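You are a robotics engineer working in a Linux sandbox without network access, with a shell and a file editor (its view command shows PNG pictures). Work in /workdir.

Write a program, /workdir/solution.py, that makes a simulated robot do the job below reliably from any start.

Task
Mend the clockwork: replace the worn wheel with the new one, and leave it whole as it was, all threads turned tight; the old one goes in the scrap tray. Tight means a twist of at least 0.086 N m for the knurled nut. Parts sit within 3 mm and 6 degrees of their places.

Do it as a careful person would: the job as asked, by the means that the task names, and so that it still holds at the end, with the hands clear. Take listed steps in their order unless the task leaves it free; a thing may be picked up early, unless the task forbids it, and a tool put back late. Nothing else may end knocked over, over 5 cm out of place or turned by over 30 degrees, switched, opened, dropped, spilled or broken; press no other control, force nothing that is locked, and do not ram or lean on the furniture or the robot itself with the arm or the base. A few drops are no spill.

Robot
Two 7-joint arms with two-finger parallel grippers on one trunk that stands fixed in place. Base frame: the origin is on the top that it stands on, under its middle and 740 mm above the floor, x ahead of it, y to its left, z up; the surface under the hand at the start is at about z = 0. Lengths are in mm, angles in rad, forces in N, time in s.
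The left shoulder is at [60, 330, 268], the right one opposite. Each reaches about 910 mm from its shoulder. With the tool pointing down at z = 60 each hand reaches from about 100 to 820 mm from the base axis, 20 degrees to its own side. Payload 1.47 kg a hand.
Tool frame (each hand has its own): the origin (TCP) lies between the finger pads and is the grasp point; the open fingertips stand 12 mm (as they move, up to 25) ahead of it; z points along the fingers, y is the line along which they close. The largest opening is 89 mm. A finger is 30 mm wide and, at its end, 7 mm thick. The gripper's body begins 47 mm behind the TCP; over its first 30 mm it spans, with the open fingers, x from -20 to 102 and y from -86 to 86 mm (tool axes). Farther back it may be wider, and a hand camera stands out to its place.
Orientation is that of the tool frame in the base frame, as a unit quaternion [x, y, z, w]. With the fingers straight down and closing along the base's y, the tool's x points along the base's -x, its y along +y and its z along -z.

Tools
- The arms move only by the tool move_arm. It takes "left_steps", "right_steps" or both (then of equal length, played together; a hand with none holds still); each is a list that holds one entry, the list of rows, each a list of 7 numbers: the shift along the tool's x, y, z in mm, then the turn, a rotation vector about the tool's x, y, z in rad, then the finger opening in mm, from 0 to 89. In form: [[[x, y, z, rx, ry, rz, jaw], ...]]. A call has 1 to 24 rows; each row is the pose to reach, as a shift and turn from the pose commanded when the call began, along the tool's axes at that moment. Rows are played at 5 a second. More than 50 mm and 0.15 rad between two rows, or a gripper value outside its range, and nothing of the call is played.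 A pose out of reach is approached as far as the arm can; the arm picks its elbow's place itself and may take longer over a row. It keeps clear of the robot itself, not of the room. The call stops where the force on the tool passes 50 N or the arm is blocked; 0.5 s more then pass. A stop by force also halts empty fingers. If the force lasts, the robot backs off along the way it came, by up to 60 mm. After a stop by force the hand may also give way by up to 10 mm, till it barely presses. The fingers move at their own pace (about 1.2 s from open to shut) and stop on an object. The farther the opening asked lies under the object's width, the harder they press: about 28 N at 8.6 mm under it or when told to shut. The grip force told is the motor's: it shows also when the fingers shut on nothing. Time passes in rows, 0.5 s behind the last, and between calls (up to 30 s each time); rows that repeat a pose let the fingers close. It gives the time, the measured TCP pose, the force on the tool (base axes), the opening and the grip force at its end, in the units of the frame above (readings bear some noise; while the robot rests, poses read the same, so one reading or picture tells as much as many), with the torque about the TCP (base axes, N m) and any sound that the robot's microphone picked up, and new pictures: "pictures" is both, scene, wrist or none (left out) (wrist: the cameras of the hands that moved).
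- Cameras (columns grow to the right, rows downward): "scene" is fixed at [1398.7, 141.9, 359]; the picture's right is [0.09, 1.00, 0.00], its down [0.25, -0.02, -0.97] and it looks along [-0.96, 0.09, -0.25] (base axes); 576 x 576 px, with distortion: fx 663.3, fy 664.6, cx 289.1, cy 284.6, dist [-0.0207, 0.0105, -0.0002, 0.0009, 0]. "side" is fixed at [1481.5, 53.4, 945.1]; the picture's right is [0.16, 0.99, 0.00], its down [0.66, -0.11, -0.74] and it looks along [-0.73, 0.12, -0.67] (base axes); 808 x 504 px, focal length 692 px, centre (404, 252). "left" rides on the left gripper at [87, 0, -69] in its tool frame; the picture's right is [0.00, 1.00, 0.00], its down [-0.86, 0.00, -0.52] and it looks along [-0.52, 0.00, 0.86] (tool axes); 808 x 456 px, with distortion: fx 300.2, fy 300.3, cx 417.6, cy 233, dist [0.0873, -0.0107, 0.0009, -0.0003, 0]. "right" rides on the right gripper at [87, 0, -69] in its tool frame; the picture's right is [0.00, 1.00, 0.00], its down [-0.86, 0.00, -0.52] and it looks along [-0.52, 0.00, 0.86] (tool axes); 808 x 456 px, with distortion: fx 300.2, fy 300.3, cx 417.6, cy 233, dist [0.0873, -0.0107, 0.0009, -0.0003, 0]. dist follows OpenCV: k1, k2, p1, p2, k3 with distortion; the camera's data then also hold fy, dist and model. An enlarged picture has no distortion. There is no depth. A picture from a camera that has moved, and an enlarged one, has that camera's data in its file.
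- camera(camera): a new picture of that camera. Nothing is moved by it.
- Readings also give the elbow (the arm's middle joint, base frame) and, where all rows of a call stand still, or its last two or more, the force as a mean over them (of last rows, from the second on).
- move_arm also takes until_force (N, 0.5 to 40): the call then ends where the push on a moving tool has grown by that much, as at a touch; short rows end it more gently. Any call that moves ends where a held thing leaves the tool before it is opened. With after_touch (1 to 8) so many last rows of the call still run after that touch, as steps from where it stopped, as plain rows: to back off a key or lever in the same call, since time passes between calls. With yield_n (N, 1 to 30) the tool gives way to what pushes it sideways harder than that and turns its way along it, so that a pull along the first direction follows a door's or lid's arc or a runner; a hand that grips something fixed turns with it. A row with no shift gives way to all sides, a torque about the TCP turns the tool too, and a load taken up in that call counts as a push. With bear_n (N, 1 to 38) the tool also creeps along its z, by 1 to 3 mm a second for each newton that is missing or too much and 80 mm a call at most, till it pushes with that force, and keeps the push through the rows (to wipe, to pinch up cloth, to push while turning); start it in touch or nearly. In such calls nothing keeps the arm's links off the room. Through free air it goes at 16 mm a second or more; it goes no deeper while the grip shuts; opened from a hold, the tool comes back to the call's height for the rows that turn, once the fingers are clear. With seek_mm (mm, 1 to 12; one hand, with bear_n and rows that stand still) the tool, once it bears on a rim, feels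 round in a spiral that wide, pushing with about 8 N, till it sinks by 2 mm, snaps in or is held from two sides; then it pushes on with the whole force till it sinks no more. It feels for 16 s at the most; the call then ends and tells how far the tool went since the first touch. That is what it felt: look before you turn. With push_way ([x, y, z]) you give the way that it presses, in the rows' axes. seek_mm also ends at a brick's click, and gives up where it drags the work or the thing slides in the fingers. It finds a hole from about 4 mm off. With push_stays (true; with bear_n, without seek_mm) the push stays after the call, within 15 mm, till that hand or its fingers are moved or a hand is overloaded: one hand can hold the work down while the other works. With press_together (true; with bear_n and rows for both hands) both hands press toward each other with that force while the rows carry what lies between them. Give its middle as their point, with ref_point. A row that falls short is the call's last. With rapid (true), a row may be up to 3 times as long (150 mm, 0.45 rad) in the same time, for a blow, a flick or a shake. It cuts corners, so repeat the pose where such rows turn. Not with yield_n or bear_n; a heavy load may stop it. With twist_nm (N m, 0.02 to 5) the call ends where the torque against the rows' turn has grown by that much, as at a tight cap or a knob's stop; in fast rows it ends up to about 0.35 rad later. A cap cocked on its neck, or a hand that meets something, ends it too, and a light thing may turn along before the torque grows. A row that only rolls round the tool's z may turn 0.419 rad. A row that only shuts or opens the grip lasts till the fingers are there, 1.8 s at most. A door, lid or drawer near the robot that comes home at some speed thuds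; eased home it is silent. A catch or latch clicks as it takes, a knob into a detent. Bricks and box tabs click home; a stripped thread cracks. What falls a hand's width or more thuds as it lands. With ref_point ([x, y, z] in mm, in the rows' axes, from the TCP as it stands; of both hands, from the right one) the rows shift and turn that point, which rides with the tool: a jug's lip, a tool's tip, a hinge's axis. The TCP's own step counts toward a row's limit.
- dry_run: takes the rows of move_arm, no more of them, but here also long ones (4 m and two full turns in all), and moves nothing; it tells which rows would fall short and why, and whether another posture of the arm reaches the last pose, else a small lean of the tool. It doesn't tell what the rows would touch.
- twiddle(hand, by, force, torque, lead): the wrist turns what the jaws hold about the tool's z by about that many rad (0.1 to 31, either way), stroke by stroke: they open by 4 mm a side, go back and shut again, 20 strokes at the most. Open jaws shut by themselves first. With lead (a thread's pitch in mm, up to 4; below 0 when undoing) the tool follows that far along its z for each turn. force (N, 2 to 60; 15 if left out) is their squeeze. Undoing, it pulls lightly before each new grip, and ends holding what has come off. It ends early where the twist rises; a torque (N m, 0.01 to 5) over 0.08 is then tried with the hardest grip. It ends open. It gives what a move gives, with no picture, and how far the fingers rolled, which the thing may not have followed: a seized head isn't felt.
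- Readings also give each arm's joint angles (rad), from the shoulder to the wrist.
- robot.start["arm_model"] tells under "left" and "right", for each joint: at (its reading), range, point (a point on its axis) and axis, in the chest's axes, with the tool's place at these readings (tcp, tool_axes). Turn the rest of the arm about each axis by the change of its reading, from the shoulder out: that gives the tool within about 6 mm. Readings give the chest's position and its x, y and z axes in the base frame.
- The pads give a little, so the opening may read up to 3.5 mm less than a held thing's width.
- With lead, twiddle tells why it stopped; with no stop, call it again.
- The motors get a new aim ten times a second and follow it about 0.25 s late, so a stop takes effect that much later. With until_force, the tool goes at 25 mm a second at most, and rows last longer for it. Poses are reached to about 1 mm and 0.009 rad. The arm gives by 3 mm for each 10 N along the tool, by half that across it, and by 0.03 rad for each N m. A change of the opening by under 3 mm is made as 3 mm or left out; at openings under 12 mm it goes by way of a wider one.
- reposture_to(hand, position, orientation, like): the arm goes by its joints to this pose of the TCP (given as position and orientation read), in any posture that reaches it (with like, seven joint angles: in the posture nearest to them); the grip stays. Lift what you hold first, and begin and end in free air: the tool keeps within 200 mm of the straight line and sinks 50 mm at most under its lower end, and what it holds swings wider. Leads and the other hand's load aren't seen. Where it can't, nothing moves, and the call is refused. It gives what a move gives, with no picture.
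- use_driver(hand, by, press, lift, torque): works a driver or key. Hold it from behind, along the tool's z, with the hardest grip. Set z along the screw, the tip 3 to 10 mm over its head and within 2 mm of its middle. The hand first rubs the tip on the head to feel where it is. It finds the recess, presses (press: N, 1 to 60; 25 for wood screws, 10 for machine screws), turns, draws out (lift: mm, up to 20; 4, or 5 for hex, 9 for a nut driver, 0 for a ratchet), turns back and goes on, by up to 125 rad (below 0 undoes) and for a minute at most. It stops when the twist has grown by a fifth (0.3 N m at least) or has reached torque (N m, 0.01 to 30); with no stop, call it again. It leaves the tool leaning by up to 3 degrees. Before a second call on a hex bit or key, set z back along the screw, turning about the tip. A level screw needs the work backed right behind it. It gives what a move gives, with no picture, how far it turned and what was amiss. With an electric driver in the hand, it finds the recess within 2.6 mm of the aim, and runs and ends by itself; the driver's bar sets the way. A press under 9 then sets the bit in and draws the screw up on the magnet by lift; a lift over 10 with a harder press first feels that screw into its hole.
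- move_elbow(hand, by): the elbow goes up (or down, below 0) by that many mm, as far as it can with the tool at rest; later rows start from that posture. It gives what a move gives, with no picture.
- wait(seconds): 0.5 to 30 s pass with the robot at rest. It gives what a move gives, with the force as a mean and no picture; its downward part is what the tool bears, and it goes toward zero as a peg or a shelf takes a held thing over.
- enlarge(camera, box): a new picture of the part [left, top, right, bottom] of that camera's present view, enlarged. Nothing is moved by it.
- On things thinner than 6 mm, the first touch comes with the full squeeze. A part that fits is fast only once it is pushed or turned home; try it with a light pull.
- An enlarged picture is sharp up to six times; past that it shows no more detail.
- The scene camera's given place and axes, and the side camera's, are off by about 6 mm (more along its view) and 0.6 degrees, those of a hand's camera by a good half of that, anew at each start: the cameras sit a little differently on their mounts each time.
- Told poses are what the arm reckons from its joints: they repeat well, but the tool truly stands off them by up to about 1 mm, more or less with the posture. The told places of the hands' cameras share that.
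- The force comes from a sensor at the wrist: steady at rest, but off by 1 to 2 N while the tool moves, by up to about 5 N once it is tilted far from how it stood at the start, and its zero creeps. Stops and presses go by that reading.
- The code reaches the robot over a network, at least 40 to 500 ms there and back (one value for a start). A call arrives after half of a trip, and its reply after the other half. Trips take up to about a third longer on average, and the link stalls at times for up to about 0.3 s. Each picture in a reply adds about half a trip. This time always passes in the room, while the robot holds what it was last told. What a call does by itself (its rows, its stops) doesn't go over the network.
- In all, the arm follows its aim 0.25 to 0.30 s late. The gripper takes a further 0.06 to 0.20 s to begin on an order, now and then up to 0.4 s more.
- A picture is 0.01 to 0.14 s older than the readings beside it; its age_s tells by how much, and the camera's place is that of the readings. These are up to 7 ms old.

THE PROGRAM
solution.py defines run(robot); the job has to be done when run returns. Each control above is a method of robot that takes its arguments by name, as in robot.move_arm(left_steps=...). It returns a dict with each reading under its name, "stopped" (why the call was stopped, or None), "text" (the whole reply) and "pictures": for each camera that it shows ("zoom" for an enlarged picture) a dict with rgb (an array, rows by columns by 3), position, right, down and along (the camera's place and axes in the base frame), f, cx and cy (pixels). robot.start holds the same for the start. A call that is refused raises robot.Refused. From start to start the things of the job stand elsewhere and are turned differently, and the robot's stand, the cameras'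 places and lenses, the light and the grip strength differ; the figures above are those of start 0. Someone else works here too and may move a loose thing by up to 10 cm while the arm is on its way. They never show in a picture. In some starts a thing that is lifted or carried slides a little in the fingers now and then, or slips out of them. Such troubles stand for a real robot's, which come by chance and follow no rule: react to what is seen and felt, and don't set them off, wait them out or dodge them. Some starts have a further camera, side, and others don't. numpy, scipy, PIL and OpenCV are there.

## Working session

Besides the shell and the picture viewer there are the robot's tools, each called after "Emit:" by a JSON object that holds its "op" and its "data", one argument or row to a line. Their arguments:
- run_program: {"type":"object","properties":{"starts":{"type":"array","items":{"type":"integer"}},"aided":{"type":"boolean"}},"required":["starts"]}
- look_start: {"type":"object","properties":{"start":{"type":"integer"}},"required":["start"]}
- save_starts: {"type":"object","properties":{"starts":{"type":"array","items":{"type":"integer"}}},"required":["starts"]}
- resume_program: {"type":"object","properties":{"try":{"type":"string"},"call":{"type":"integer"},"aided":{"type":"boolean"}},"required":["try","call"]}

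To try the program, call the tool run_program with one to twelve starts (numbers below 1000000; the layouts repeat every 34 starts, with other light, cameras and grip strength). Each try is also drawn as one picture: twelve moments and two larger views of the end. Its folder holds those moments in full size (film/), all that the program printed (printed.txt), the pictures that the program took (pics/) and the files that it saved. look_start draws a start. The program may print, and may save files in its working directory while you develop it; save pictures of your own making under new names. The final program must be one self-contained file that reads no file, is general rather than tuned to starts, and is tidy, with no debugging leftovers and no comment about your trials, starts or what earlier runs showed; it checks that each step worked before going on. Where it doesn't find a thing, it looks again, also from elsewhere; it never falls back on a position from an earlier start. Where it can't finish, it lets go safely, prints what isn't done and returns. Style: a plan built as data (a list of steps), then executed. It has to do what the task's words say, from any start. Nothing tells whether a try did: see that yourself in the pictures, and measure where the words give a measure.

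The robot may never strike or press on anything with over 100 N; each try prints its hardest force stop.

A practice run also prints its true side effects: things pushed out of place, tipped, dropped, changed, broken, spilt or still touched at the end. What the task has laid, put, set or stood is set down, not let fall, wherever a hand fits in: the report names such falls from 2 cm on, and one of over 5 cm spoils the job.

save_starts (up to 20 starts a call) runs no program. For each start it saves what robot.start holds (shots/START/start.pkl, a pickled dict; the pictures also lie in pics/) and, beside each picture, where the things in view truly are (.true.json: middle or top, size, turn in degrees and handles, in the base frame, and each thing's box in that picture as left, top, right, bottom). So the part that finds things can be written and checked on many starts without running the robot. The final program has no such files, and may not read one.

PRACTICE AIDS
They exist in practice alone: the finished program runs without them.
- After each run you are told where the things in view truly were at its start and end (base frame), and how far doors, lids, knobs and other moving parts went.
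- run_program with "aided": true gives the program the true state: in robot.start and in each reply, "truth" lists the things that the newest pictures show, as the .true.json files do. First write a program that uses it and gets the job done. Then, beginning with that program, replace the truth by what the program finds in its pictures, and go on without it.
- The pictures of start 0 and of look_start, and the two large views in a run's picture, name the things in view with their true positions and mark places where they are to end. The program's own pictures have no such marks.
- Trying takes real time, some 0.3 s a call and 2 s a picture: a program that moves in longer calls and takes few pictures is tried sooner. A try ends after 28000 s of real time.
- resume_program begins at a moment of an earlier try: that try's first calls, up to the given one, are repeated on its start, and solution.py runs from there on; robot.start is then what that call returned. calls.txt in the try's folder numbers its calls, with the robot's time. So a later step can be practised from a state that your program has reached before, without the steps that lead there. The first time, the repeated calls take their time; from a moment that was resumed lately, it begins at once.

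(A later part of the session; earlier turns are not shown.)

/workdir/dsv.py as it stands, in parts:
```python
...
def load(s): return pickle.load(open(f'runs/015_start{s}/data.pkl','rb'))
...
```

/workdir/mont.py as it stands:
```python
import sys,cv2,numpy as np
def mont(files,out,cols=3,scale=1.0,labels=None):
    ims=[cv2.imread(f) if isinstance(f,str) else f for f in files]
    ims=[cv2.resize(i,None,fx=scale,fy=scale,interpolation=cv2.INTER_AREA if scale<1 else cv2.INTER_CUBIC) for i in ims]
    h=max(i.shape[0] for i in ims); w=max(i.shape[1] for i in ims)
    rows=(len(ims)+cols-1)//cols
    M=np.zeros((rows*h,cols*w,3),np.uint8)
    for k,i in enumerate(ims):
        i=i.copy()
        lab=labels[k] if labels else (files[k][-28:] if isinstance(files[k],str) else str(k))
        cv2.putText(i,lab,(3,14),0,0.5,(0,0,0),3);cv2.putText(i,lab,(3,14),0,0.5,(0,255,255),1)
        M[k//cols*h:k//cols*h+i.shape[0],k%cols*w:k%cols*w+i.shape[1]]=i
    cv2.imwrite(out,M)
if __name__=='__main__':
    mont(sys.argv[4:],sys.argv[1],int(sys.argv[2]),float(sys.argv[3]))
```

```bash
cd /workdir && cat src/b_hand.py src/z_dev.py mk.sh lg.sh
```

```text
# ------------------------------------------------------------------ motion

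class Trouble(Exception):
    """A step has gone wrong."""


class Dropped(Trouble):
    """The held part has left the fingers."""


class Hand:
    """One arm: its readings, the pose that it was last told, and its moves."""

    def __init__(self, robot, side):
        self.robot, self.side = robot, side
        self.read(robot.start)
        self.aim, self.aim_axes, self.jaw = self.position, self.axes, self.width
        model, chest = robot.start['arm_model'][side], np.array(robot.start['chest axes'])
        self.model_joints = np.array(model['at'])
        self.model_pivots = robot.start['chest position'] + np.array(model['point']) @ chest
        self.model_spindles = np.array(model['axis']) @ chest
        self.model_tool = (robot.start['chest position'] + np.array(model['tcp']) @ chest,
                           (np.array(model['tool_axes']) @ chest).T)
        self.shoulder = self.model_pivots[0]

    def read(self, reply):
        self.position = np.array(reply[self.side + '_position'], float)
        self.axes = Rotation.from_quat(reply[self.side + '_orientation']).as_matrix()
        self.force = np.array(reply[self.side + '_contact_force'], float)
        self.width = reply[self.side + '_width']
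        self.joints = reply[self.side + '_joint angles']
        return reply

    def play(self, poses, **options):
        """Go through (position, axes, opening) rows. Returns the reason of a stop, if any."""
        for first in range(0, len(poses), 24):
            rows = [[*(position - self.aim) @ self.aim_axes,
                     *Rotation.from_matrix(self.aim_axes.T @ axes).as_rotvec(), jaw]
                    for position, axes, jaw in poses[first:first + 24]]
            steps = {self.side + '_steps': [np.array(rows).tolist()]}
            stopped = self.read(self.robot.move_arm(**steps, **options))['stopped']
            position, axes, self.jaw = poses[first:first + 24][-1]
            if not stopped:
                self.aim, self.aim_axes = position, axes
                continue
            way = position - self.aim
            if "row's line" in stopped and way.any():
                self.aim = self.aim + way * ((self.position - self.aim) @ way) / (way @ way)
            else:
                self.aim, self.aim_axes = self.position, self.axes
            if 'left the tool' in stopped:
                raise Dropped('it slipped out of the fingers')
            return stopped
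        return None

    def line(self, position, axes, step, turn=0.14):
        """The rows of a straight move."""
        spin = Rotation.from_matrix(self.aim_axes.T @ axes).as_rotvec()
        count = max(int(np.ceil(max(np.linalg.norm(position - self.aim) / step, np.linalg.norm(spin) / turn))), 1)
        return [(self.aim + (position - self.aim) * share,
                 self.aim_axes @ Rotation.from_rotvec(spin * share).as_matrix(), self.jaw)
                for share in np.arange(1, count + 1) / count]

    def move(self, position, axes=None, step=30.0):
        """Move through free air."""
        rows = self.line(position, self.aim_axes if axes is None else axes, step)
        stopped = self.play(rows + rows[-1:])
        if stopped or np.linalg.norm(self.position - self.aim) > 6:
            self.aim, self.aim_axes = self.position, self.axes
            raise Trouble(f'the {self.side} hand did not get where it was sent ({stopped or "out of reach"})')
        drift = Rotation.from_matrix(self.axes @ self.aim_axes.T).as_rotvec()
        self.aim = self.aim + 0.2 * (self.position - self.aim)
        self.aim_axes = Rotation.from_rotvec(0.2 * drift).as_matrix() @ self.aim_axes

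    def feel(self, z, step, force):
        """Go straight up or down to the height z. True if something was met on the way."""
        return bool(self.play(self.line(level_with(self.aim, z), self.aim_axes, step), until_force=force))

    def set_jaw(self, opening):
        self.play([(self.aim, self.aim_axes, opening)])

    def forward(self, joints):
        """The tool's pose at these joint angles, with each joint's pivot and axis."""
        turn, shift, pivots, spindles = np.eye(3), np.zeros(3), [], []
        for pivot, spindle, angle in zip(self.model_pivots, self.model_spindles, joints - self.model_joints):
            pivots.append(turn @ pivot + shift)
            spindles.append(turn @ spindle)
            own = Rotation.from_rotvec(spindle * angle).as_matrix()
            turn, shift = turn @ own, shift + turn @ (pivot - own @ pivot)
        return turn @ self.model_tool[0] + shift, turn @ self.model_tool[1], np.array(pivots), np.array(spindles)

    def posture(self, position, axes):
        """Joint angles for a pose with the elbow straight up; None if there are none."""
        joints, free = np.array([0, 0.2, 0, 1.4, 0, 1.2, 0]), [0, 1, 3, 4, 5, 6]
        for _ in range(100):
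            tcp, tool, pivots, spindles = self.forward(joints)
            error = np.r_[(position - tcp) / 300, Rotation.from_matrix(axes @ tool.T).as_rotvec()]
            if np.linalg.norm(error) < 1e-3:
                return joints
            slope = np.c_[np.cross(spindles, tcp - pivots) / 300, spindles][free].T
            change = slope.T @ np.linalg.solve(slope @ slope.T + 1e-3 * np.eye(6), error)
            joints[free] += change * min(1, 0.3 / np.abs(change).max())
        return None

    def reposture(self, position, axes):
        """Go to a pose by the joints, ending with the elbow up, clear of what stands on the table."""
        joints = self.posture(position, axes)
        if joints is None:
            raise Trouble('the place is out of reach')
        self.read(self.robot.reposture_to(hand=self.side, position=position.tolist(), like=joints.tolist(),
                                          orientation=Rotation.from_matrix(axes).as_quat().tolist()))
        self.aim, self.aim_axes = self.position, self.axes


# ---- dev tail
import sys, io, time
np.set_printoptions(precision=2, suppress=True, linewidth=220)
_LOG = open('log.txt', 'w'); _S = {'t': 0, 'n': 0}
def _log(*a):
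    print('%4d %6.1f' % (_S['n'], _S['t']), *a, file=_LOG); _LOG.flush()
def _wrap(cls, name, after):
    f = getattr(cls, name)
    def g(self, *a, **k):
        r = f(self, *a, **k); after(self, r, *a, **k); return r
    setattr(cls, name, g)
def _rd(h, r, reply):
    _S['t'] = reply['clock']; h.reply = reply
    snd = [l for l in reply.get('text', '').split('\n') if any(w in l.lower() for w in ('sound', 'heard', 'thud', 'crack', 'click'))]
    if snd: _log('SOUND', snd)
_wrap(Hand, 'read', _rd)
def _st(h): return 'p %s e %s F %s Tz %s w %s' % (h.position, h.position - h.aim, h.force, h.reply[h.side + '_wrist_torque'][2], h.width)
_wrap(Hand, 'feel', lambda h, r, z, s, f: _log('  feel to %.1f' % z, r, _st(h)))
_wrap(Hand, 'set_jaw', lambda h, r, o: o < h.width - 3 and _log('  grip', _st(h), 'gf', h.reply['left_finger_force']))
_wrap(Hand, 'move', lambda h, r, *a, **k: (abs(h.joints[2]) > 0.7 or h.joints[1] > 0.85) and _log('  JOINTS', h.joints))
_wrap(Job, 'roll', lambda j, r, a, *b, **k: _log('  roll', r[0], 'yaw %.0f' % bearing(j.hand.axes[:, 0]), _st(j.hand), 'c', j.clock.of(r[1])))
_wrap(Job, 'track_clock', lambda j, r: _log(' clock', j.clock.origin[:2], round(j.clock.yaw, 2)))
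_wrap(Job, 'sight', lambda j, r, k, near, *a: _log('  sight', None if r is None else (j.clock.of(r[0]), r[0] - near, round(r[1], 1))))
_wrap(Job, 'offset_in_hand', lambda j, r, p: _log('  inhand', r @ j.hand.axes))
_wrap(Job, 'pinpoint', lambda j, r, p: _log(' pinpoint', p.name, r, p.top))
_wrap(Job, 'lower', lambda j, r, p, top, *a: _log(' lower', p.name, r, j.clock.of(top), _st(j.hand)))
_wrap(Job, 'recover', lambda j, r, t: _log('TROUBLE', repr(t), _st(j.hand)))
_wrap(Job, 'fit_done' if hasattr(Job, 'fit_done') else 'release', lambda j, r, p, s: _log('RELEASE', p.name, s))
_fr = find_rings
def find_rings(*a):
    r = _fr(*a); _log('   rings %.2f' % r[1]); return r
class _Proxy:
    def __init__(s, robot): s._r = robot
    def __getattr__(s, k):
        v = getattr(s._r, k)
        if k in ('start', 'Refused'): return v
        def g(**kw):
            _S['n'] += 1; r = v(**kw)
            if r.get('stopped') and 'changed by as much' not in r['stopped'] and 'torque grew' not in r['stopped']: _log('STOP', r['stopped'])
            return r
        return g
_run = run
def run(robot):
    _run(_Proxy(robot))
#!/bin/bash
cd /workdir
if [ "$1" = final ]; then cat src/a_sight.py src/b_hand.py src/c_job.py > solution.py; else cat src/a_sight.py src/b_hand.py src/c_job.py src/z_dev.py > solution.py; fi
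python3 -c "import solution" && rm -f log.txt; wc -l solution.py
#!/bin/bash
# lg.sh runprefix [pattern]
for d in runs/$1*; do echo "== $d $(tail -1 $d/calls.txt)"; grep -E "${2:-TROUBLE|STOP|SOUND|JOINTS|False \[|inhand}" $d/log.txt | sed 's/array//g; s/np.float64//g; s/  */ /g' | cut -c1-${3:-170}; done
```

```bash
cd /workdir && cat src/c_job.py
```

```text
# --------------------------------------------------------------------- job

CLEAR = 112.0  # what is carried passes above this height
ROOM = 10.5  # the fingers open by this much about a part, and are told to shut by as much under it
STROKE = 170.0  # a turn of the wrist that keeps the camera on the free side
MISSES = [(0, 0), (0, 0), (1.5, 0), (-1.5, 0), (0, 1.5), (0, -1.5), (3, 0), (-3, 0)]
JEWEL_VIEWS = [(-40, -20, 250, -90), (40, -20, 250, 0), (4, 0, 160, 0),
               (4, 0, 160, -90), (4, 0, 160, -180), (4, 0, 250, -180)]


class Job:
    def __init__(self, robot):
        self.robot, self.hand = robot, Hand(robot, 'left')
        self.parts = {part.name: part for part in (
            Part('near nut', NUT, -92), Part('far nut', NUT, 92), Part('bridge', BRIDGE, 0),
            Part('escape wheel', ESCAPE, 54), Part('worn wheel', WHEEL, 24), Part('new wheel', WHEEL, 24, 'lost'))}
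        self.mount, self.gains = np.zeros(6), np.ones(3)
        self.board = self.clock = self.tray = self.ground = None
        start = View(robot.start['pictures']['left'])
        self.camera = (start, self.hand.position, self.hand.axes)

    @property
    def held(self):
        return next((part for part in self.parts.values() if part.state == 'held'), None)

    # Looking

    def look(self):
        return View(self.robot.camera(camera='left')['pictures']['left'], self.mount, self.gains)

    def zoom(self, centre, half, yaw=0.0):
        """An enlarged picture of a level rectangle."""
        view, position, axes = self.camera
        corners = Frame(centre, yaw).at(np.array([-1, 1, 1, -1]) * half[0], np.array([-1, -1, 1, 1]) * half[1], centre[2])
        pixels = view.remount(self.mount).pixels((corners - self.hand.position) @ self.hand.axes @ axes.T + position)
        size = np.array(view.rgb.shape[1::-1])
        span = size * np.clip((np.ptp(pixels, axis=0) / size).max(), 1 / 6, 1)
        low = np.clip((pixels.min(0) + pixels.max(0) - span) / 2, 0, size - span)
        reply = self.robot.enlarge(camera='left', box=[*map(float, low), *map(float, np.minimum(low + span, size))])
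        return View(reply['pictures']['zoom'], self.mount, self.gains)

    def sight(self, kind, near, yaw, reach):
        """The top of a part that is level with `near`, its yaw, and the view; None if it isn't there."""
        if kind is BRIDGE:
            view = self.zoom(near, (JEWELS[-1] + reach + 5, reach + 5), yaw)
            jewels = find_jewels(view, near + (JEWEL_TOP - kind.seat) * UP, yaw, reach)
            if jewels is None:
                return None
            way, middle = np.polyfit(jewels[1], view.on_plane(jewels[0], near[2] + JEWEL_TOP - kind.seat), 1)
            return level_with(middle, near[2]), bearing(way), view
        view = self.zoom(near, (reach + 8, reach + 8), bearing(self.hand.axes[:, 0]))
        top, score = find_rings(view, near, kind.rings, reach)
        return (top, yaw, view) if score > (0.6 if kind is NUT else 0.4) else None

    def survey(self):
        """Look over the whole work from high up."""
        for u, v in ((-30, -110), (-90, -130), (20, -130)):
            self.travel(self.clock.at(u, v, 340), self.clock.yaw - 90)
            if self.take_in(self.look()):
                return
        raise Trouble('the board and the clockwork are not to be seen')

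    def take_in(self, view):
        board = find_board(view)
        clock = board and find_plate(view, board)
        if not clock:
            return False
        if not self.clock or apart(clock.origin, self.clock.origin) > 4 or abs(wrap(clock.yaw - self.clock.yaw)) > 2:
            self.clock = clock
        self.board, self.ground = board, Ground(view, board, self.clock)
        self.tray = find_tray(view, board.origin, 280)
        return True

    def track_clock(self):
        """Measure the clockwork's place anew, since it is loose."""
        for u in (19, 10, 28):
            self.travel(self.clock.at(u, 0, max(self.clear_height(), 150)), self.clock.yaw)
            clock = fit_plate(self.look(), self.clock)
            if clock:
                self.clock = clock
                return
            self.survey()
        raise Trouble("the clockwork's plate is not to be seen")

    def pinpoint(self, part):
        """Look at a loose part from two heights, for its exact place. False if it isn't there."""
        kind, lines = part.kind, []
        for height, reach in ((115, 22), (55, 8)):
            self.travel(part.top + height * UP, part.yaw)
            found = self.sight(kind, part.top, part.yaw, reach)
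            if not found:
                return False
            part.top, part.yaw, view = found
            lines.append((part.top, view.slide_to(part.top, part.top[2] + 1) - part.top))
        (first, rise), (last, last_rise) = lines
        gap, closing = (last - first)[:2], (rise - last_rise)[:2]
        off = gap @ closing / (closing @ closing)
        level = min((0.0, BOARD_TOP), key=lambda z: abs(last[2] + off - z - kind.height))
        if abs(last[2] + off - level - kind.height) > 4.5 or np.linalg.norm(gap - off * closing) > 1.5:
            return False
        part.top = last + (level + kind.height - last[2]) * last_rise
        return True

    def search(self, part):
        """Find a part that isn't where it was thought to be."""
        self.survey()
        others = [other.top for other in self.parts.values() if other.state in ('loose', 'scrapped') and other is not part]
        for place in self.ground.likely_places(part.kind):
            if all(apart(place, top) > 15 for top in others):
                part.top, part.yaw = place, self.clock.yaw + (part.kind is BRIDGE) * wrap(part.yaw - self.clock.yaw)
                if self.pinpoint(part):
                    part.state = 'loose'
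                    return
        raise Trouble(f'the {part.name} is not to be found')

    def offset_in_hand(self, part):
        """From the TCP to the held part's top, in the base's axes."""
        self.check_grip(part)
        near = self.hand.position + part.depth * self.hand.axes[:, 2]
        found = self.sight(part.kind, near, bearing(self.hand.axes[:, 0]), 8)
        if not found:
            raise Trouble(f'the {part.name} sits badly in the fingers')
        return found[0] - self.hand.position

    # Moving and gripping

    def clear_height(self):
        """The least height of the TCP at which the hand and its load pass over everything."""
        return CLEAR + (self.held.kind.height + self.held.kind.depth if self.held else 30)

    def travel(self, position, yaw, axes=None):
        """Go to a pose by way of a safe height."""
        hand, axes = self.hand, pointing_down(yaw) if axes is None else axes
        step = 20 if self.held else 40
        if apart(position, hand.aim) > 6 or np.abs(axes - hand.aim_axes).max() > 0.1:
            if hand.aim[2] < self.clear_height() - 2:
                hand.move(level_with(hand.aim, self.clear_height()), step=step)
            if position[2] < self.clear_height():
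                hand.move(level_with(position, self.clear_height()), axes, step)
        hand.move(position, axes, step)

    def check_grip(self, part):
        if abs(self.hand.width - part.kind.width) > 3:
            raise Dropped(f'the {part.name} is not between the fingers')

    def grip(self, part, top, yaw):
        hand, kind = self.hand, part.kind
        hand.jaw = kind.width + ROOM
        self.travel(top + 45 * UP, yaw)
        if hand.feel(top[2] + kind.depth, 4, 4):
            hand.move(hand.aim + 30 * UP)
            raise Trouble(f'the fingers met something on their way to the {part.name}')
        hand.set_jaw(kind.width - ROOM)
        if abs(hand.width - kind.width) > 3:
            self.release(part, part.state)
            raise Trouble(f'the fingers missed the {part.name}')
        part.depth = hand.position[2] - top[2]

    def release(self, part, state):
        self.hand.set_jaw(part.kind.width + ROOM)
        part.state = state
        self.hand.move(self.hand.aim - 35 * self.hand.aim_axes[:, 2], step=12)

    def take(self, part):
        """Get a part into the hand, from wherever it is."""
        if part.state == 'held':
            return
        if part.state == 'seated':
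            return self.unscrew(part) if part.kind is NUT else self.lift_off(part)
        self.hand.jaw = part.kind.width + ROOM
        if part.state == 'lost' or not self.pinpoint(part):
            part.state = 'lost'
            self.search(part)
        self.grip(part, part.top, part.yaw)
        part.state = 'held'
        self.hand.move(self.hand.aim + 15 * UP, step=5)

    def lift_off(self, part):
        """Draw a wheel or the bridge off its pins."""
        hand, kind = self.hand, part.kind
        self.track_clock()
        self.grip(part, self.clock.at(part.u, 0, kind.seat), self.clock.yaw)
        part.state = 'held'
        for _ in range(5):
            if not hand.feel(kind.entry + 4 + kind.height + kind.depth, 3, 6):
                return
            hand.play([(hand.aim + 0.15 * level_with(hand.force, 0) - UP, hand.aim_axes, hand.jaw)])
        hand.feel(kind.seat + kind.depth, 2, 4)
        self.release(part, 'seated')
        raise Trouble(f'the {part.name} is stuck on its pins')

    def lower(self, part, top, yaw, axes=None):
        """Lower the held part till it stands with its top at this place. False if something is in the way."""
        hand = self.hand
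        axes = pointing_down(yaw) if axes is None else axes
        goal = top - part.kind.depth * axes[:, 2]
        self.travel(goal + 55 * UP, yaw, axes)
        self.check_grip(part)
        if not hand.feel(goal[2] + 9, 4, 3):
            hand.feel(goal[2] - 4, 1, 3)
        if hand.position[2] > goal[2] + 9:
            hand.move(goal + 55 * UP, step=10)
            return False
        part.top, part.yaw = level_with(hand.position + part.kind.depth * axes[:, 2], top[2]), yaw
        return True

    # Threads

    def regrip(self, part, centre, yaw):
        """Let go of a nut, roll the wrist to this yaw and grip it again."""
        hand = self.hand
        wide, axes = part.kind.width + ROOM, pointing_down(yaw)
        rows = [(hand.aim, hand.aim_axes, wide), (centre, hand.aim_axes, wide)]
        rows += [(centre, rolled, wide) for _, rolled, _ in hand.line(centre, axes, 40, 0.38)]
        hand.play(rows + [(centre, axes, part.kind.width - ROOM)])
        if abs(hand.width - part.kind.width) > 3:
            raise Dropped(f'the {part.name} is not between the fingers')

    def roll(self, angle, rise, turn=0.38, **options):
        """Turn the gripped nut. Returns whether the turn was stopped, and a better guess of the nut's axis."""
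        hand = self.hand
        centre = hand.aim + rise * UP
        stopped = hand.play(hand.line(centre, turn_about(UP, angle) @ hand.aim_axes, 40, turn), **options)
        return bool(stopped), centre + np.clip(0.08 * level_with(hand.force, 0), -0.4, 0.4)

    def sight_nut(self, part):
        """The top of a nut that is on its stud."""
        seat = self.clock.at(part.u, 0, NUT.seat)
        self.travel(seat + 55 * UP, self.clock.yaw)
        found = self.sight(NUT, seat, self.clock.yaw, 8)
        if not found:
            raise Trouble(f'the {part.name} is not on its stud')
        return found[0]

    def unscrew(self, part):
        hand, lead = self.hand, PITCH * STROKE / 360
        self.track_clock()
        self.grip(part, self.sight_nut(part), self.clock.yaw)
        centre = hand.aim
        for stroke in range(24):
            self.regrip(part, centre, self.clock.yaw - STROKE)
            _, centre = self.roll(STROKE, lead)
            if stroke * lead > 3:
                if not hand.feel(centre[2] + 6, 1, 2):
                    part.state = 'held'
                    return
                hand.play([(centre, hand.aim_axes, hand.jaw)])
        self.release(part, 'seated')
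        raise Trouble(f'the {part.name} does not come off')

    def screw_down(self, part):
        """Turn a nut that sits on its stud till it is tight."""
        hand, lead = self.hand, PITCH * STROKE / 360
        centre, lowest = hand.aim, NUT.seat + NUT.depth - 1
        part.state = 'seated'
        for stroke in range(24):
            if stroke:
                self.regrip(part, centre, self.clock.yaw)
            tight, centre = self.roll(-STROKE, -lead if centre[2] > lowest else 0, twist_nm=0.1)
            if tight and centre[2] < lowest + 2.5:
                break
        else:
            self.release(part, 'seated')
            raise Trouble(f'the {part.name} does not get tight')
        # A stop by twist rocks the wrist back, so the last strokes run on till the pads slip.
        for turn in (0.38, 0.14):
            self.regrip(part, centre, self.clock.yaw)
            _, centre = self.roll(-STROKE, 0, turn)
        self.release(part, 'seated')

    # The steps of the plan

    def get_ready(self):
        """Swing the right arm aside, and find the work with the left hand's camera."""
        hand, other = self.hand, Hand(self.robot, 'right')
        arm = other.aim - other.shoulder
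        swing = min(-15 - bearing(arm), 0)
        turns = [turn_about(UP, angle) for angle in np.linspace(0, swing, int(-swing / 3) + 2)[1:]]
        other.play([(other.shoulder + turn @ arm, turn @ other.aim_axes, other.jaw) for turn in turns])
        hand.move(level_with(hand.aim, max(hand.aim[2], 350)))
        green = np.vstack([green_points(View(picture)) for picture in self.robot.start['pictures'].values()])
        guesses = [np.median(green, axis=0)] if len(green) > 1000 else []
        for guess in guesses + [(x, y) for y in (150, -50, 300) for x in (450, 620)]:
            position = level_with(guess, 340)
            while hand.posture(position, pointing_down(-45)) is None:
                position += 0.05 * level_with(hand.shoulder - position, 0)
            hand.reposture(position, pointing_down(-45))
            view = self.look()
            if find_board(view):
                self.gains = self.gains * board_gains(view)
                if self.take_in(View(view.picture, self.mount, self.gains)):
                    return
        raise Trouble('the clockwork is not to be found')

    def calibrate(self):
        """Learn how the camera truly sits on the hand."""
        sightings = []
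        for u, v, z, turn in JEWEL_VIEWS:
            self.travel(self.clock.at(u, v, z), self.clock.yaw + turn)
            middle = self.clock.at(0, 0, JEWEL_TOP)
            view = self.zoom(middle, (JEWELS[-1] + 20, 20), self.clock.yaw)
            jewels = find_jewels(view, middle, self.clock.yaw, 25)
            if jewels:
                sightings.append((view, *jewels))
        fit = len(sightings) >= 5 and fit_mount(sightings, self.clock)
        if not fit:
            self.survey()
            raise Trouble("the bridge's jewels are not seen well enough")
        self.mount, self.clock = fit

    def set_aside(self, name):
        part = self.parts[name]
        self.survey()
        self.take(part)
        spot = self.ground.free_spot(part.kind, self.clock.at(part.u, 0, 0), self.hand.shoulder)
        if spot is None:
            raise Trouble(f'there is no room for the {name}')
        if not self.lower(part, level_with(spot[0], self.ground.level(spot[0]) + part.kind.height), spot[1]):
            raise Trouble(f'something is in the way of the {name}')
        self.release(part, 'loose')

    def scrap(self, name):
        part, hand = self.parts[name], self.hand
        self.survey()
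        if not self.tray:
            raise Trouble('the scrap tray is not to be found')
        self.take(part)
        inward = level_with(hand.shoulder - self.tray.origin, 0)
        inward /= np.linalg.norm(inward)
        top = level_with(self.tray.origin + 12 * inward, self.ground.level(self.tray.origin) + 4 + part.kind.height)
        for lean in (0, 10, 15, 20, 25, 30):
            axes = turn_about(np.cross(UP, inward), lean) @ pointing_down(self.clock.yaw - 45)
            goal = top + np.sin(np.radians(lean)) * part.kind.height * inward
            joints = hand.posture(goal - part.kind.depth * axes[:, 2], axes)
            if joints is not None and joints[1] < 0.85:
                break
        self.travel(level_with(goal - part.kind.depth * axes[:, 2], self.clear_height()), 0, axes)
        tray = find_tray(self.look(), self.tray.origin, 60)
        if not tray or apart(tray.origin, self.tray.origin) > 15:
            raise Trouble('the scrap tray has moved')
        if not self.lower(part, goal, self.clock.yaw - 45, axes):
            raise Trouble('something is in the way in the scrap tray')
        self.release(part, 'scrapped')

    def put_on(self, name):
        """Set a part over its pins and down on its seat; screw it tight if it is a nut."""
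        part, hand = self.parts[name], self.hand
        kind = part.kind
        self.take(part)
        self.track_clock()
        entry, home = kind.entry + kind.height + kind.depth, kind.seat + kind.depth
        for du, dv in MISSES:
            goal = level_with(self.clock.at(part.u + du, dv, 0) - self.offset_in_hand(part), entry + 6)
            if apart(goal, hand.aim) > 6:
                self.travel(level_with(goal, self.clear_height()), self.clock.yaw)
            hand.move(goal, pointing_down(self.clock.yaw), 5)
            if kind is NUT:
                hand.feel(home, 0.7, 3)
                if hand.position[2] < entry - 1:
                    return self.screw_down(part)
            else:
                met = hand.feel(entry - 7, 1.2, 4) or hand.feel(min(home + 4, hand.aim[2] - 1), 3, 5)
                if not met:
                    hand.feel(home - 3, 1, 4)
                if abs(hand.position[2] - home) < 2:
                    return self.release(part, 'seated')
            hand.move(level_with(hand.aim, entry + 6), step=5)
        raise Trouble(f'the {name} does not go on')

    def withdraw(self):
        self.travel(self.clock.at(-30, -110, 300), self.clock.yaw - 90)

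    def recover(self, trouble):
        if isinstance(trouble, Dropped) and self.held:
            self.held.state = 'lost'


PLAN = [
    ('find the clockwork', Job.get_ready),
    ('calibrate the hand camera', Job.calibrate),
    ('unscrew the near nut', Job.set_aside, 'near nut'),
    ('unscrew the far nut', Job.set_aside, 'far nut'),
    ('lift off the bridge', Job.set_aside, 'bridge'),
    ('lift off the escape wheel', Job.set_aside, 'escape wheel'),
    ('put the worn wheel in the scrap tray', Job.scrap, 'worn wheel'),
    ('fit the new wheel', Job.put_on, 'new wheel'),
    ('refit the escape wheel', Job.put_on, 'escape wheel'),
    ('refit the bridge', Job.put_on, 'bridge'),
    ('screw the far nut tight', Job.put_on, 'far nut'),
    ('screw the near nut tight', Job.put_on, 'near nut'),
    ('take the hand clear', Job.withdraw),
]
TRIES = 3


def run(robot):
    job = Job(robot)
    for index, (task, action, *arguments) in enumerate(PLAN):
        for _ in range(TRIES):
            try:
                action(job, *arguments)
                break
            except (Trouble, robot.Refused) as trouble:
                print(f'{task}: {trouble}')
                job.recover(trouble)
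        else:
            print('Not done:', '; '.join(step[0] for step in PLAN[index:]))
            return
    print('The clockwork is mended.')
```

```bash
cd /workdir && ls runs/018_start109 runs/018_start109/pics | head -150; cat runs/018_start109/printed.txt; grep -n -E "lower|RELEASE|TROUBLE|pinpoint|sight|grip" runs/018_start109/log.txt | sed 's/array//g; s/np.float64//g; s/  */ /g' | cut -c1-170
```

```text
runs/018_start109:
calls.txt
film
film.png
log.txt
pics
printed.txt
solution.py

runs/018_start109/pics:
000_left.json
000_left.png
000_right.json
000_right.png
000_scene.json
000_scene.png
000_side.json
000_side.png
005_left.json
005_left.png
008_zoom.json
008_zoom.png
010_zoom.json
010_zoom.png
013_zoom.json
013_zoom.png
015_zoom.json
015_zoom.png
018_zoom.json
018_zoom.png
020_zoom.json
020_zoom.png
023_left.json
023_left.png
025_left.json
025_left.png
028_zoom.json
028_zoom.png
092_left.json
092_left.png
095_left.json
095_left.png
097_zoom.json
097_zoom.png
154_left.json
154_left.png
157_left.json
157_left.png
173_left.json
173_left.png
175_left.json
175_left.png
192_left.json
192_left.png
194_left.json
194_left.png
202_left.json
202_left.png
210_left.json
210_left.png
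213_zoom.json
213_zoom.png
215_zoom.json
215_zoom.png
218_zoom.json
218_zoom.png
220_zoom.json
220_zoom.png
222_left.json
222_left.png
224_zoom.json
224_zoom.png
226_zoom.json
226_zoom.png
228_zoom.json
228_zoom.png
231_left.json
231_left.png
233_zoom.json
233_zoom.png
235_zoom.json
235_zoom.png
237_zoom.json
237_zoom.png
239_zoom.json
239_zoom.png
fit the new wheel: the new wheel is not to be found
fit the new wheel: the new wheel is not to be found
fit the new wheel: the new wheel is not to be found
Not done: fit the new wheel; refit the escape wheel; refit the bridge; screw the far nut tight; screw the near nut tight; take the hand clear
3: 22 38.0 sight (([-92.21, -1.04, 106. ]), ([ 0.58, -0.89, 0. ]), (44.7))
5: 25 44.2 grip p [362.8 214.6 118.6] e [-0.12 -0.03 0.1 ] F [-0.6 0.8 0.5] Tz 0.02 w 23.7 gf 20.0
26: 65 150.6 lower near nut True [ -55.71 -101.37 28. ] p [459.7 169.2 45.7] e [0.3 0.13 0. ] F [-0.2 0.1 0.8] Tz 0.0 w 23.7
27: 67 153.3 RELEASE near nut loose
30: 74 164.0 sight (([ 91.45, 0.35, 106. ]), ([-0.64, -0.14, 0. ]), (44.7))
32: 77 169.4 grip p [492.6 344.7 118.6] e [ 0.03 -0.22 0.1 ] F [ 0.3 -0.5 0.1] Tz 0.01 w 23.7 gf 20.8
53: 117 278.4 lower far nut True [ 67.91 -101.03 28. ] p [547.3 256.1 40.6] e [ 0.18 -0.11 0. ] F [ 0.1 -0.1 0.6] Tz 0.0 w 23.7
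54: 119 281.4 RELEASE far nut loose
57: 128 296.4 grip p [428.3 280.6 107.9] e [ 0.5 0.01 -0.1 ] F [0.2 0. 0.4] Tz 0.0 w 20.1 gf 20.4
61: 134 311.6 lower bridge True [-264.09 -28.84 11. ] p [260.2 74.2 29.3] e [-0.28 0.03 0. ] F [ 0. 0.3 -1.7] Tz 0.01 w 20.1
62: 136 314.3 RELEASE bridge loose
65: 145 328.8 grip p [466.6 318.3 98.7] e [ 0.17 -0.02 0.2 ] F [0.1 0.6 0.7] Tz 0.0 w 12.9 gf 18.8
69: 151 344.4 lower escape wheel True [ 33.93 -100.68 60. ] p [523. 232.4 75. ] e [ 0.03 -0.2 0. ] F [0.2 0.5 0.9] Tz 0.0 w 12.9
70: 153 347.3 RELEASE escape wheel loose
73: 161 361.1 grip p [444.9 297.3 91.9] e [ 0.01 -0.01 0.4 ] F [0.2 0.4 0.7] Tz 0.01 w 12.9 gf 19.5
77: 168 377.7 lower worn wheel True [ 140.34 -120.5 57. ] p [612.9 292.9 71.9] e [ 0.69 -0.39 0. ] F [0. 0.7 0.4] Tz 0.02 w 12.9
78: 170 380.6 RELEASE worn wheel scrapped
80: 175 388.3 sight (([-102.57, -147.35, 53. ]), ([ 1.57, -0.8 , -0. ]), (44.7))
82: 177 390.0 sight None
83: 177 390.0 pinpoint new wheel False [458.46 103.48 53. ]
85: 180 393.8 sight None
86: 180 393.8 pinpoint new wheel False [218.82 127.95 41. ]
88: 182 395.9 sight None
89: 182 395.9 pinpoint new wheel False [324.95 20.28 41. ]
90: 182 395.9 TROUBLE Trouble('the new wheel is not to be found') p [325.8 20.1 156.3] e [ 0.68 -0.14 0.24] F [0.1 0.1 0.1] Tz 0.0 w 23.1
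92: 186 403.8 sight None
93: 186 403.8 pinpoint new wheel False [475.51 127.02 53. ]
95: 188 406.5 sight None
96: 188 406.5 pinpoint new wheel False [218.34 128.11 41. ]
98: 190 408.6 sight None
99: 190 408.6 pinpoint new wheel False [325.05 19.13 41. ]
100: 190 408.6 TROUBLE Trouble('the new wheel is not to be found') p [325.5 19. 156.1] e [ 0.36 -0.1 0.08] F [0.2 0.3 0.3] Tz 0.01 w 23.1
102: 194 416.6 sight None
103: 194 416.6 pinpoint new wheel False [465.3 100.73 53. ]
105: 196 419.2 sight None
106: 196 419.2 pinpoint new wheel False [218.9 127.85 41. ]
108: 198 421.3 sight None
109: 198 421.3 pinpoint new wheel False [324.81 20.05 41. ]
111: 200 423.0 sight None
112: 200 423.0 pinpoint new wheel False [281.17 63.93 41. ]
113: 200 423.0 TROUBLE Trouble('the new wheel is not to be found') p [280.6 64.2 156.2] e [-0.45 0.22 0.16] F [0.1 0. 0.4] Tz 0.0 w 23.1
```

```bash
cd /workdir && P=runs/018_start109/pics && python3 mont.py /tmp/m1.png 2 1 $P/023_left.png $P/092_left.png $P/210_left.png $P/222_left.png $P/231_left.png $P/157_left.png && python3 mont.py /tmp/m2.png 2 0.8 $P/213_zoom.png $P/215_zoom.png $P/224_zoom.png $P/233_zoom.png
```

```text
(no output)
```

View /tmp/m1.png

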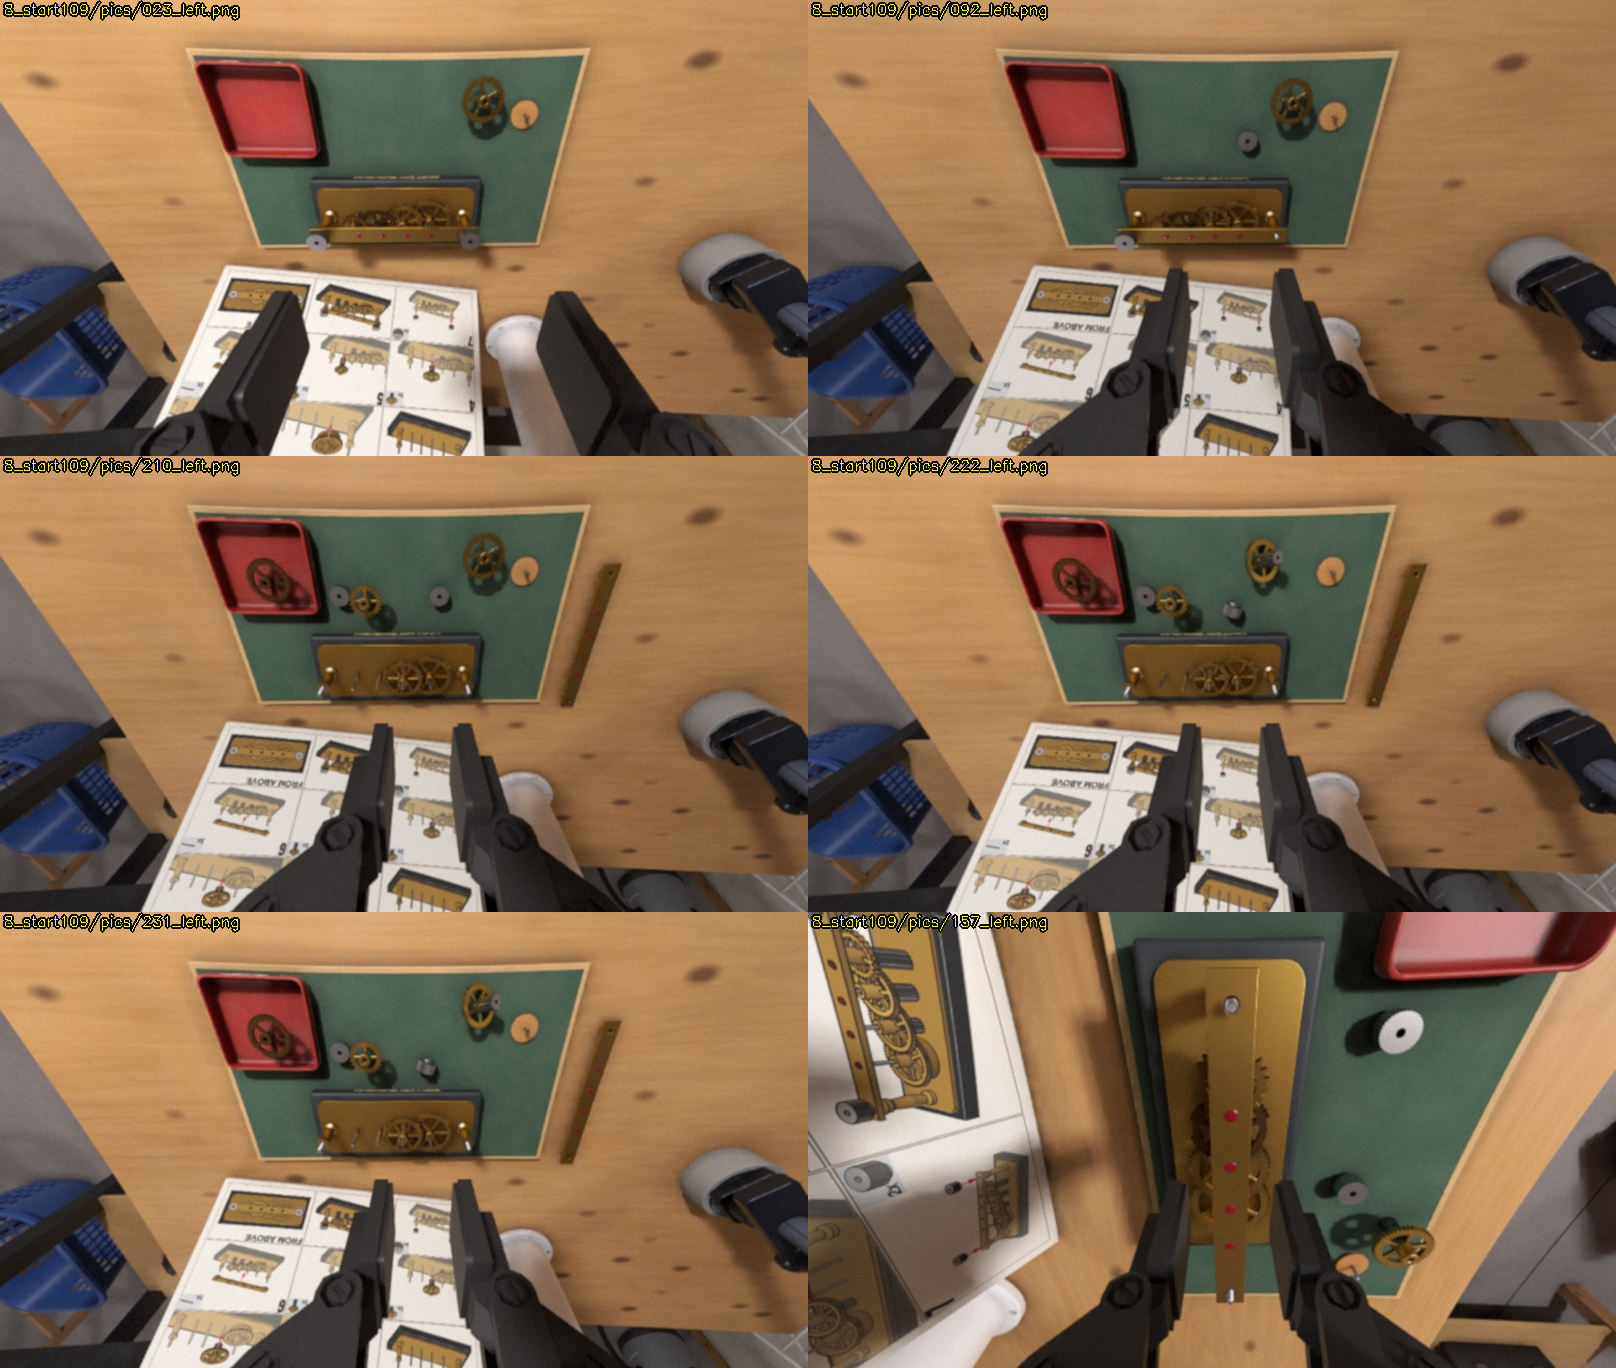

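View /tmp/m2.png

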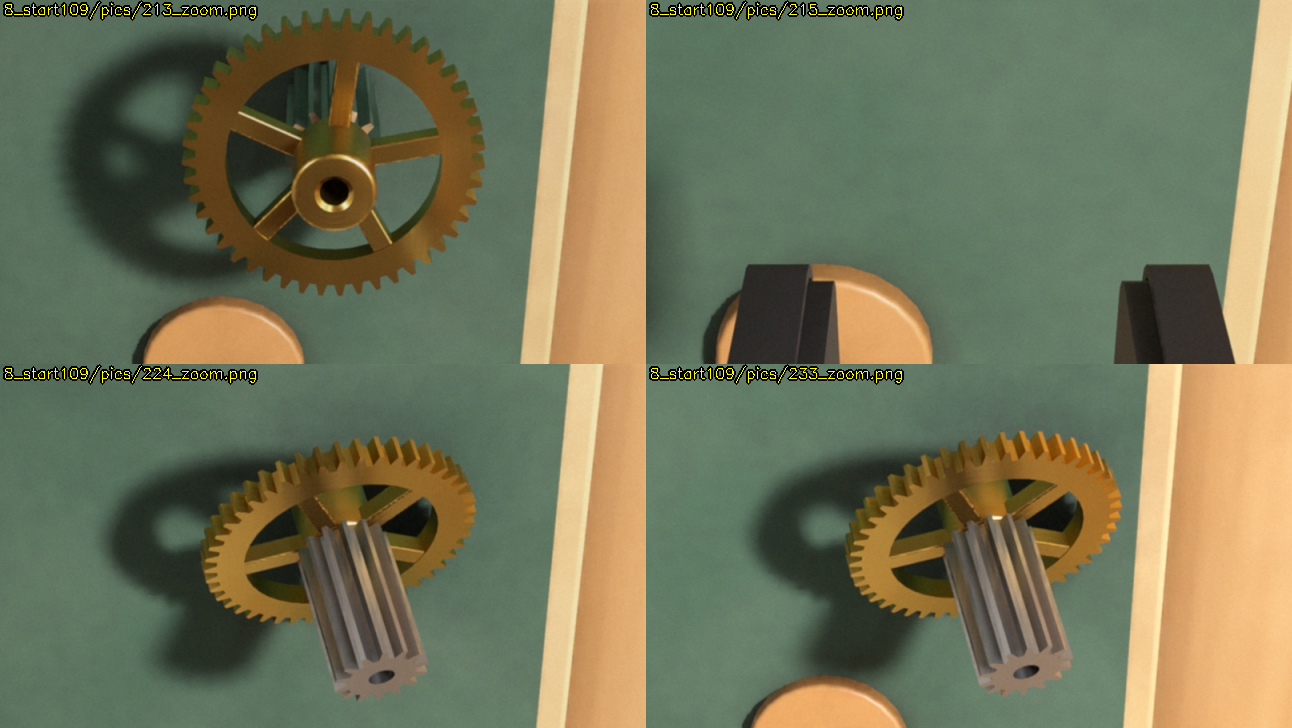

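```bash
cd /workdir && python3 - <<'E'
import json,glob
f=sorted(glob.glob('shots/7/pics/*scene*.true.json'))
print(f)
d=json.load(open(f[0]))
print(json.dumps(d)[:2500])
E
grep -n -E "feel|inhand|clock|grip p|pinpoint" runs/018_start115/log.txt | sed 's/array//g; s/np.float64//g; s/  */ /g' | cut -c1-150 | awk -F: '$1>78' | head -70
```

```text
['shots/7/pics/000_scene.true.json']
{"time_s": 0.0, "things": [{"name": "barrel wheel", "centre": [396.0, 248.0, 50.0], "size": [57.0, 57.0, 27.0], "yaw": 45.0, "tilt": 0, "foot_top_z": [36.0, 63.0], "box": [185, 362, 217, 385]}, {"name": "six spoke wheel", "centre": [421.0, 273.0, 53.0], "size": [51.0, 51.0, 34.0], "yaw": 45.0, "tilt": 0, "foot_top_z": [36.0, 70.0], "box": [192, 352, 226, 370]}, {"name": "escape wheel", "centre": [466.0, 318.0, 60.0], "size": [37.0, 37.0, 48.0], "yaw": 45.0, "tilt": 0, "foot_top_z": [36.0, 84.0], "box": [220, 335, 241, 365]}, {"name": "new wheel", "centre": [458.0, 103.0, 33.0], "size": [45.0, 45.0, 41.0], "yaw": 38.0, "tilt": 0, "foot_top_z": [12.0, 53.0], "box": [249, 393, 283, 425]}, {"name": "movement bridge", "centre": [428.0, 279.0, 85.0], "size": [208.0, 20.0, 11.0], "yaw": 45.0, "tilt": 0, "foot_top_z": [79.0, 90.0], "box": [170, 326, 248, 363]}, {"name": "knurled nut", "centre": [363.0, 214.0, 98.0], "size": [24.0, 24.0, 16.0], "yaw": 45.0, "tilt": 0, "foot_top_z": [90.0, 106.0], "box": [172, 341, 189, 356]}, {"name": "knurled nut", "centre": [493.0, 344.0, 98.0], "size": [24.0, 24.0, 16.0], "yaw": 45.0, "tilt": 0, "foot_top_z": [90.0, 106.0], "box": [233, 316, 247, 327]}, {"name": "worn wheel", "centre": [445.0, 296.0, 57.0], "size": [45.0, 45.0, 41.0], "yaw": 45.0, "tilt": 0, "foot_top_z": [36.0, 77.0], "box": [205, 343, 234, 370]}, {"name": "scrap tray", "top": [626.0, 294.0, 16.0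], "size": [100.0, 90.0], "yaw": 45.0}, {"name": "clock leaflet", "centre": [326.0, 507.0, 133.0], "size": [420.0, 193.0, 265.0], "yaw": 37.0, "tilt": 0, "foot_top_z": [0.0, 265.0], "box": [-2, 205, 236, 403]}, {"name": "green project board", "centre": [470.0, 237.0, 16.0], "size": [440.0, 260.0, 31.0], "yaw": 45.0, "tilt": 0, "foot_top_z": [0.0, 31.0], "box": [88, 348, 370, 468]}, {"name": "clockwork", "centre": [428.0, 279.0, 55.0], "size": [230.0, 100.0, 85.0], "yaw": 45.0, "tilt": 0, "foot_top_z": [12.0, 97.0], "box": [145, 334, 271, 412]}]}
83: 179 395.3 pinpoint new wheel True [434.89 178.95 53. ]
84: 181 399.2 feel to 67.5 False p [435.3 179. 67.5] e [0.41 0.04 0. ] F [-0.1 -0.7 -0.3] Tz -0.01 w 23.2
85: 182 400.9 grip p [435.4 179. 67.7] e [0.51 0.04 0.2 ] F [ 0.1 -0.6 -0.1] Tz -0.01 w 12.9 gf 26.9
86: 187 408.6 clock [568.57 278.79] 44.75
89: 188 408.6 inhand [-0.91 -0.07 14.7 ]
90: 190 414.2 feel to 133.0 False p [586.4 295.5 132.7] e [-0. -0.71 -0.3 ] F [ 0.1 -0.6 -0.9] Tz -0.01 w 12.9
91: 191 416.4 feel to 95.5 True p [586.1 295. 120.1] e [-0.3 -1.21 0. ] F [-0.7 -0.9 -0.8] Tz -0.01 w 12.9
94: 193 418.5 inhand [-0.91 0.06 14.7 ]
95: 195 423.0 feel to 133.0 False p [586.5 295.9 133.1] e [ 0.21 -0.41 0.1 ] F [ 0. -0.5 -1.1] Tz -0.01 w 12.9
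96: 196 424.9 feel to 95.5 True p [586.7 295.8 123.1] e [ 0.41 -0.51 0. ] F [-0.3 -0.8 -0.8] Tz 0.0 w 12.9
99: 198 426.9 inhand [-0.75 0.21 14.7 ]
100: 200 431.4 feel to 133.0 False p [587.4 296.9 133.1] e [ 0.35 -0.51 0.1 ] F [-0.2 -0.9 -0.9] Tz 0.0 w 12.9
101: 201 433.1 feel to 95.5 True p [587.2 296.4 127.8] e [ 0.15 -1.01 0. ] F [-0.1 -1. -1. ] Tz 0.0 w 12.9
104: 203 434.9 inhand [-0.52 0.2 14.7 ]
105: 205 439.0 feel to 133.0 True p [585.7 295. 139.5] e [ 0.99 -0.1 0. ] F [ 0.3 -0.6 -0.2] Tz -0.01 w 12.9
108: 207 440.4 inhand [-0.74 0.15 14.7 ]
109: 209 445.0 feel to 133.0 True p [585.3 296.5 136.6] e [ 0.35 -0.95 0. ] F [ 0. -0.9 -1.3] Tz -0.01 w 13.2
112: 211 446.4 inhand [-0.54 -0.19 14.7 ]
113: 213 450.6 feel to 133.0 True p [587.9 294.6 139.3] e [ 0.66 -0.38 0. ] F [ 0.2 -0.5 -0.1] Tz 0.0 w 12.9
116: 215 452.0 inhand [-0.67 -0.16 14.7 ]
117: 217 456.2 feel to 133.0 True p [588.8 298.3 139. ] e [0.51 0.02 0. ] F [ 0. -0.3 -0.5] Tz -0.01 w 12.9
120: 219 457.6 inhand [-0.33 -0.13 14.7 ]
121: 223 465.0 feel to 133.0 True p [584.7 293.6 139.5] e [ 0.92 -0.12 0. ] F [ 0.5 -0.6 -0.1] Tz 0.0 w 12.9
123: 226 467.8 clock [568.61 278.57] 44.79
126: 227 467.8 inhand [-0.53 0.29 14.7 ]
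127: 229 473.5 feel to 133.0 False p [585.9 295.8 133.2] e [ 0.14 -0.16 0.2 ] F [ 1.2 -0.4 -0.6] Tz 0.0 w 12.9
128: 230 476.9 feel to 95.5 False p [585.7 295.2 94.9] e [-0.06 -0.76 -0.6 ] F [-0.8 -3.5 -0.7] Tz -0.01 w 12.9
129: 231 479.0 feel to 88.5 True p [585.5 295.1 91.3] e [-0.26 -0.86 0. ] F [-0.3 -1.8 0. ] Tz 0.0 w 12.9
135: 238 486.7 pinpoint escape wheel True [664.23 230.03 60. ]
136: 240 490.6 feel to 74.5 False p [664.6 229.7 74.4] e [ 0.39 -0.24 -0.1 ] F [ 0.2 -0.6 -0.3] Tz 0.0 w 23.2
137: 241 492.1 grip p [664.7 229.6 74.6] e [ 0.49 -0.34 0.1 ] F [ 0.2 -0.6 0. ] Tz 0.0 w 12.9 gf 26.9
138: 246 499.1 clock [568.55 278.81] 44.73
141: 247 499.1 inhand [-0.04 0.15 14.6 ]
142: 250 506.4 feel to 140.0 False p [607. 316.8 139.3] e [ 0.18 -0.18 -0.7 ] F [ 0.2 -0.5 -0.9] Tz 0.0 w 12.9
143: 251 509.8 feel to 102.5 False p [606.9 316.4 102.7] e [ 0.08 -0.58 0.2 ] F [-2.1 -2. 0.1] Tz 0.0 w 12.9
144: 252 512.0 feel to 95.5 True p [606.5 316.4 98.7] e [-0.32 -0.58 0. ] F [ 0. -1.6 -0.1] Tz -0.01 w 12.9
148: 260 522.4 pinpoint bridge True [401.8 71.74 11. ]
149: 262 526.2 feel to 29.0 False p [402.3 71.8 28.8] e [ 0.44 0.05 -0.2 ] F [-0.1 -0.2 -0.2] Tz -0.01 w 30.0
150: 263 527.9 grip p [402.2 71.7 28.9] e [ 0.34 -0.05 -0.1 ] F [ 0.1 -0.5 0. ] Tz -0.01 w 19.9 gf 26.6
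151: 267 535.4 clock [568.51 278.42] 44.75
153: 268 535.4 inhand [-1.04 0.22 17.9 ]
154: 271 541.9 feel to 119.0 False p [569.3 279.3 118.2] e [ 0.12 -0.17 -0.8 ] F [ 0. -0.3 -2.1] Tz 0.0 w 19.9
155: 272 543.3 feel to 112.0 False p [569.4 279.3 111.3] e [ 0.22 -0.17 -0.7 ] F [ 0. -0.5 -2.2] Tz 0.0 w 19.9
156: 273 545.5 feel to 105.0 True p [569.3 279.3 107.9] e [ 0.12 -0.17 0. ] F [ 0. -0.6 -1.9] Tz -0.01 w 19.9
162: 279 552.0 pinpoint far nut True [687.65 254.52 28. ]
163: 281 556.1 feel to 40.5 False p [687.4 254.4 40.3] e [-0.2 -0.1 -0.2] F [ 0.1 -0.3 -0.3] Tz -0.01 w 33.6
164: 282 557.8 grip p [687.6 254.2 40.6] e [-0. -0.3 0.1] F [-0.1 -0.5 -0.1] Tz -0.01 w 23.2 gf 27.8
165: 286 563.6 clock [568.61 278.63] 44.76
168: 287 563.6 inhand [-0.21 0.09 12.6 ]
169: 290 570.4 feel to 118.5 True p [634.3 343.6 125.3] e [ 0.19 -0.06 0. ] F [ 0.1 -0.4 -0.8] Tz -0.01 w 23.5
172: 292 571.8 inhand [-0.55 -0.01 12.6 ]
173: 294 576.9 feel to 118.5 True p [634.1 344. 123.4] e [-0.19 0.24 0. ] F [-0.2 -0.4 -0.3] Tz -0.01 w 23.5
194: 329 686.9 pinpoint near nut True [575.1 142.39 28. ]
195: 331 691.0 feel to 40.5 False p [574.9 142.2 40.8] e [-0.16 -0.18 0.3 ] F [ 0. -0.2 -0.3] Tz -0.01 w 34.4
196: 332 692.6 grip p [574.6 142.4 40.6] e [-0.46 0.02 0.1 ] F [ 0. -0.1 -0.1] Tz -0.01 w 23.5 gf 25.6
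197: 336 698.8 clock [568.45 279.02] 44.79
200: 337 698.8 inhand [-0.65 -0.09 12.6 ]
201: 340 706.3 feel to 118.5 True p [503.7 214.5 124.3] e [ 0.07 -0.16 0. ] F [ 0.4 -1.2 -1. ] Tz -0.02 w 23.5
```

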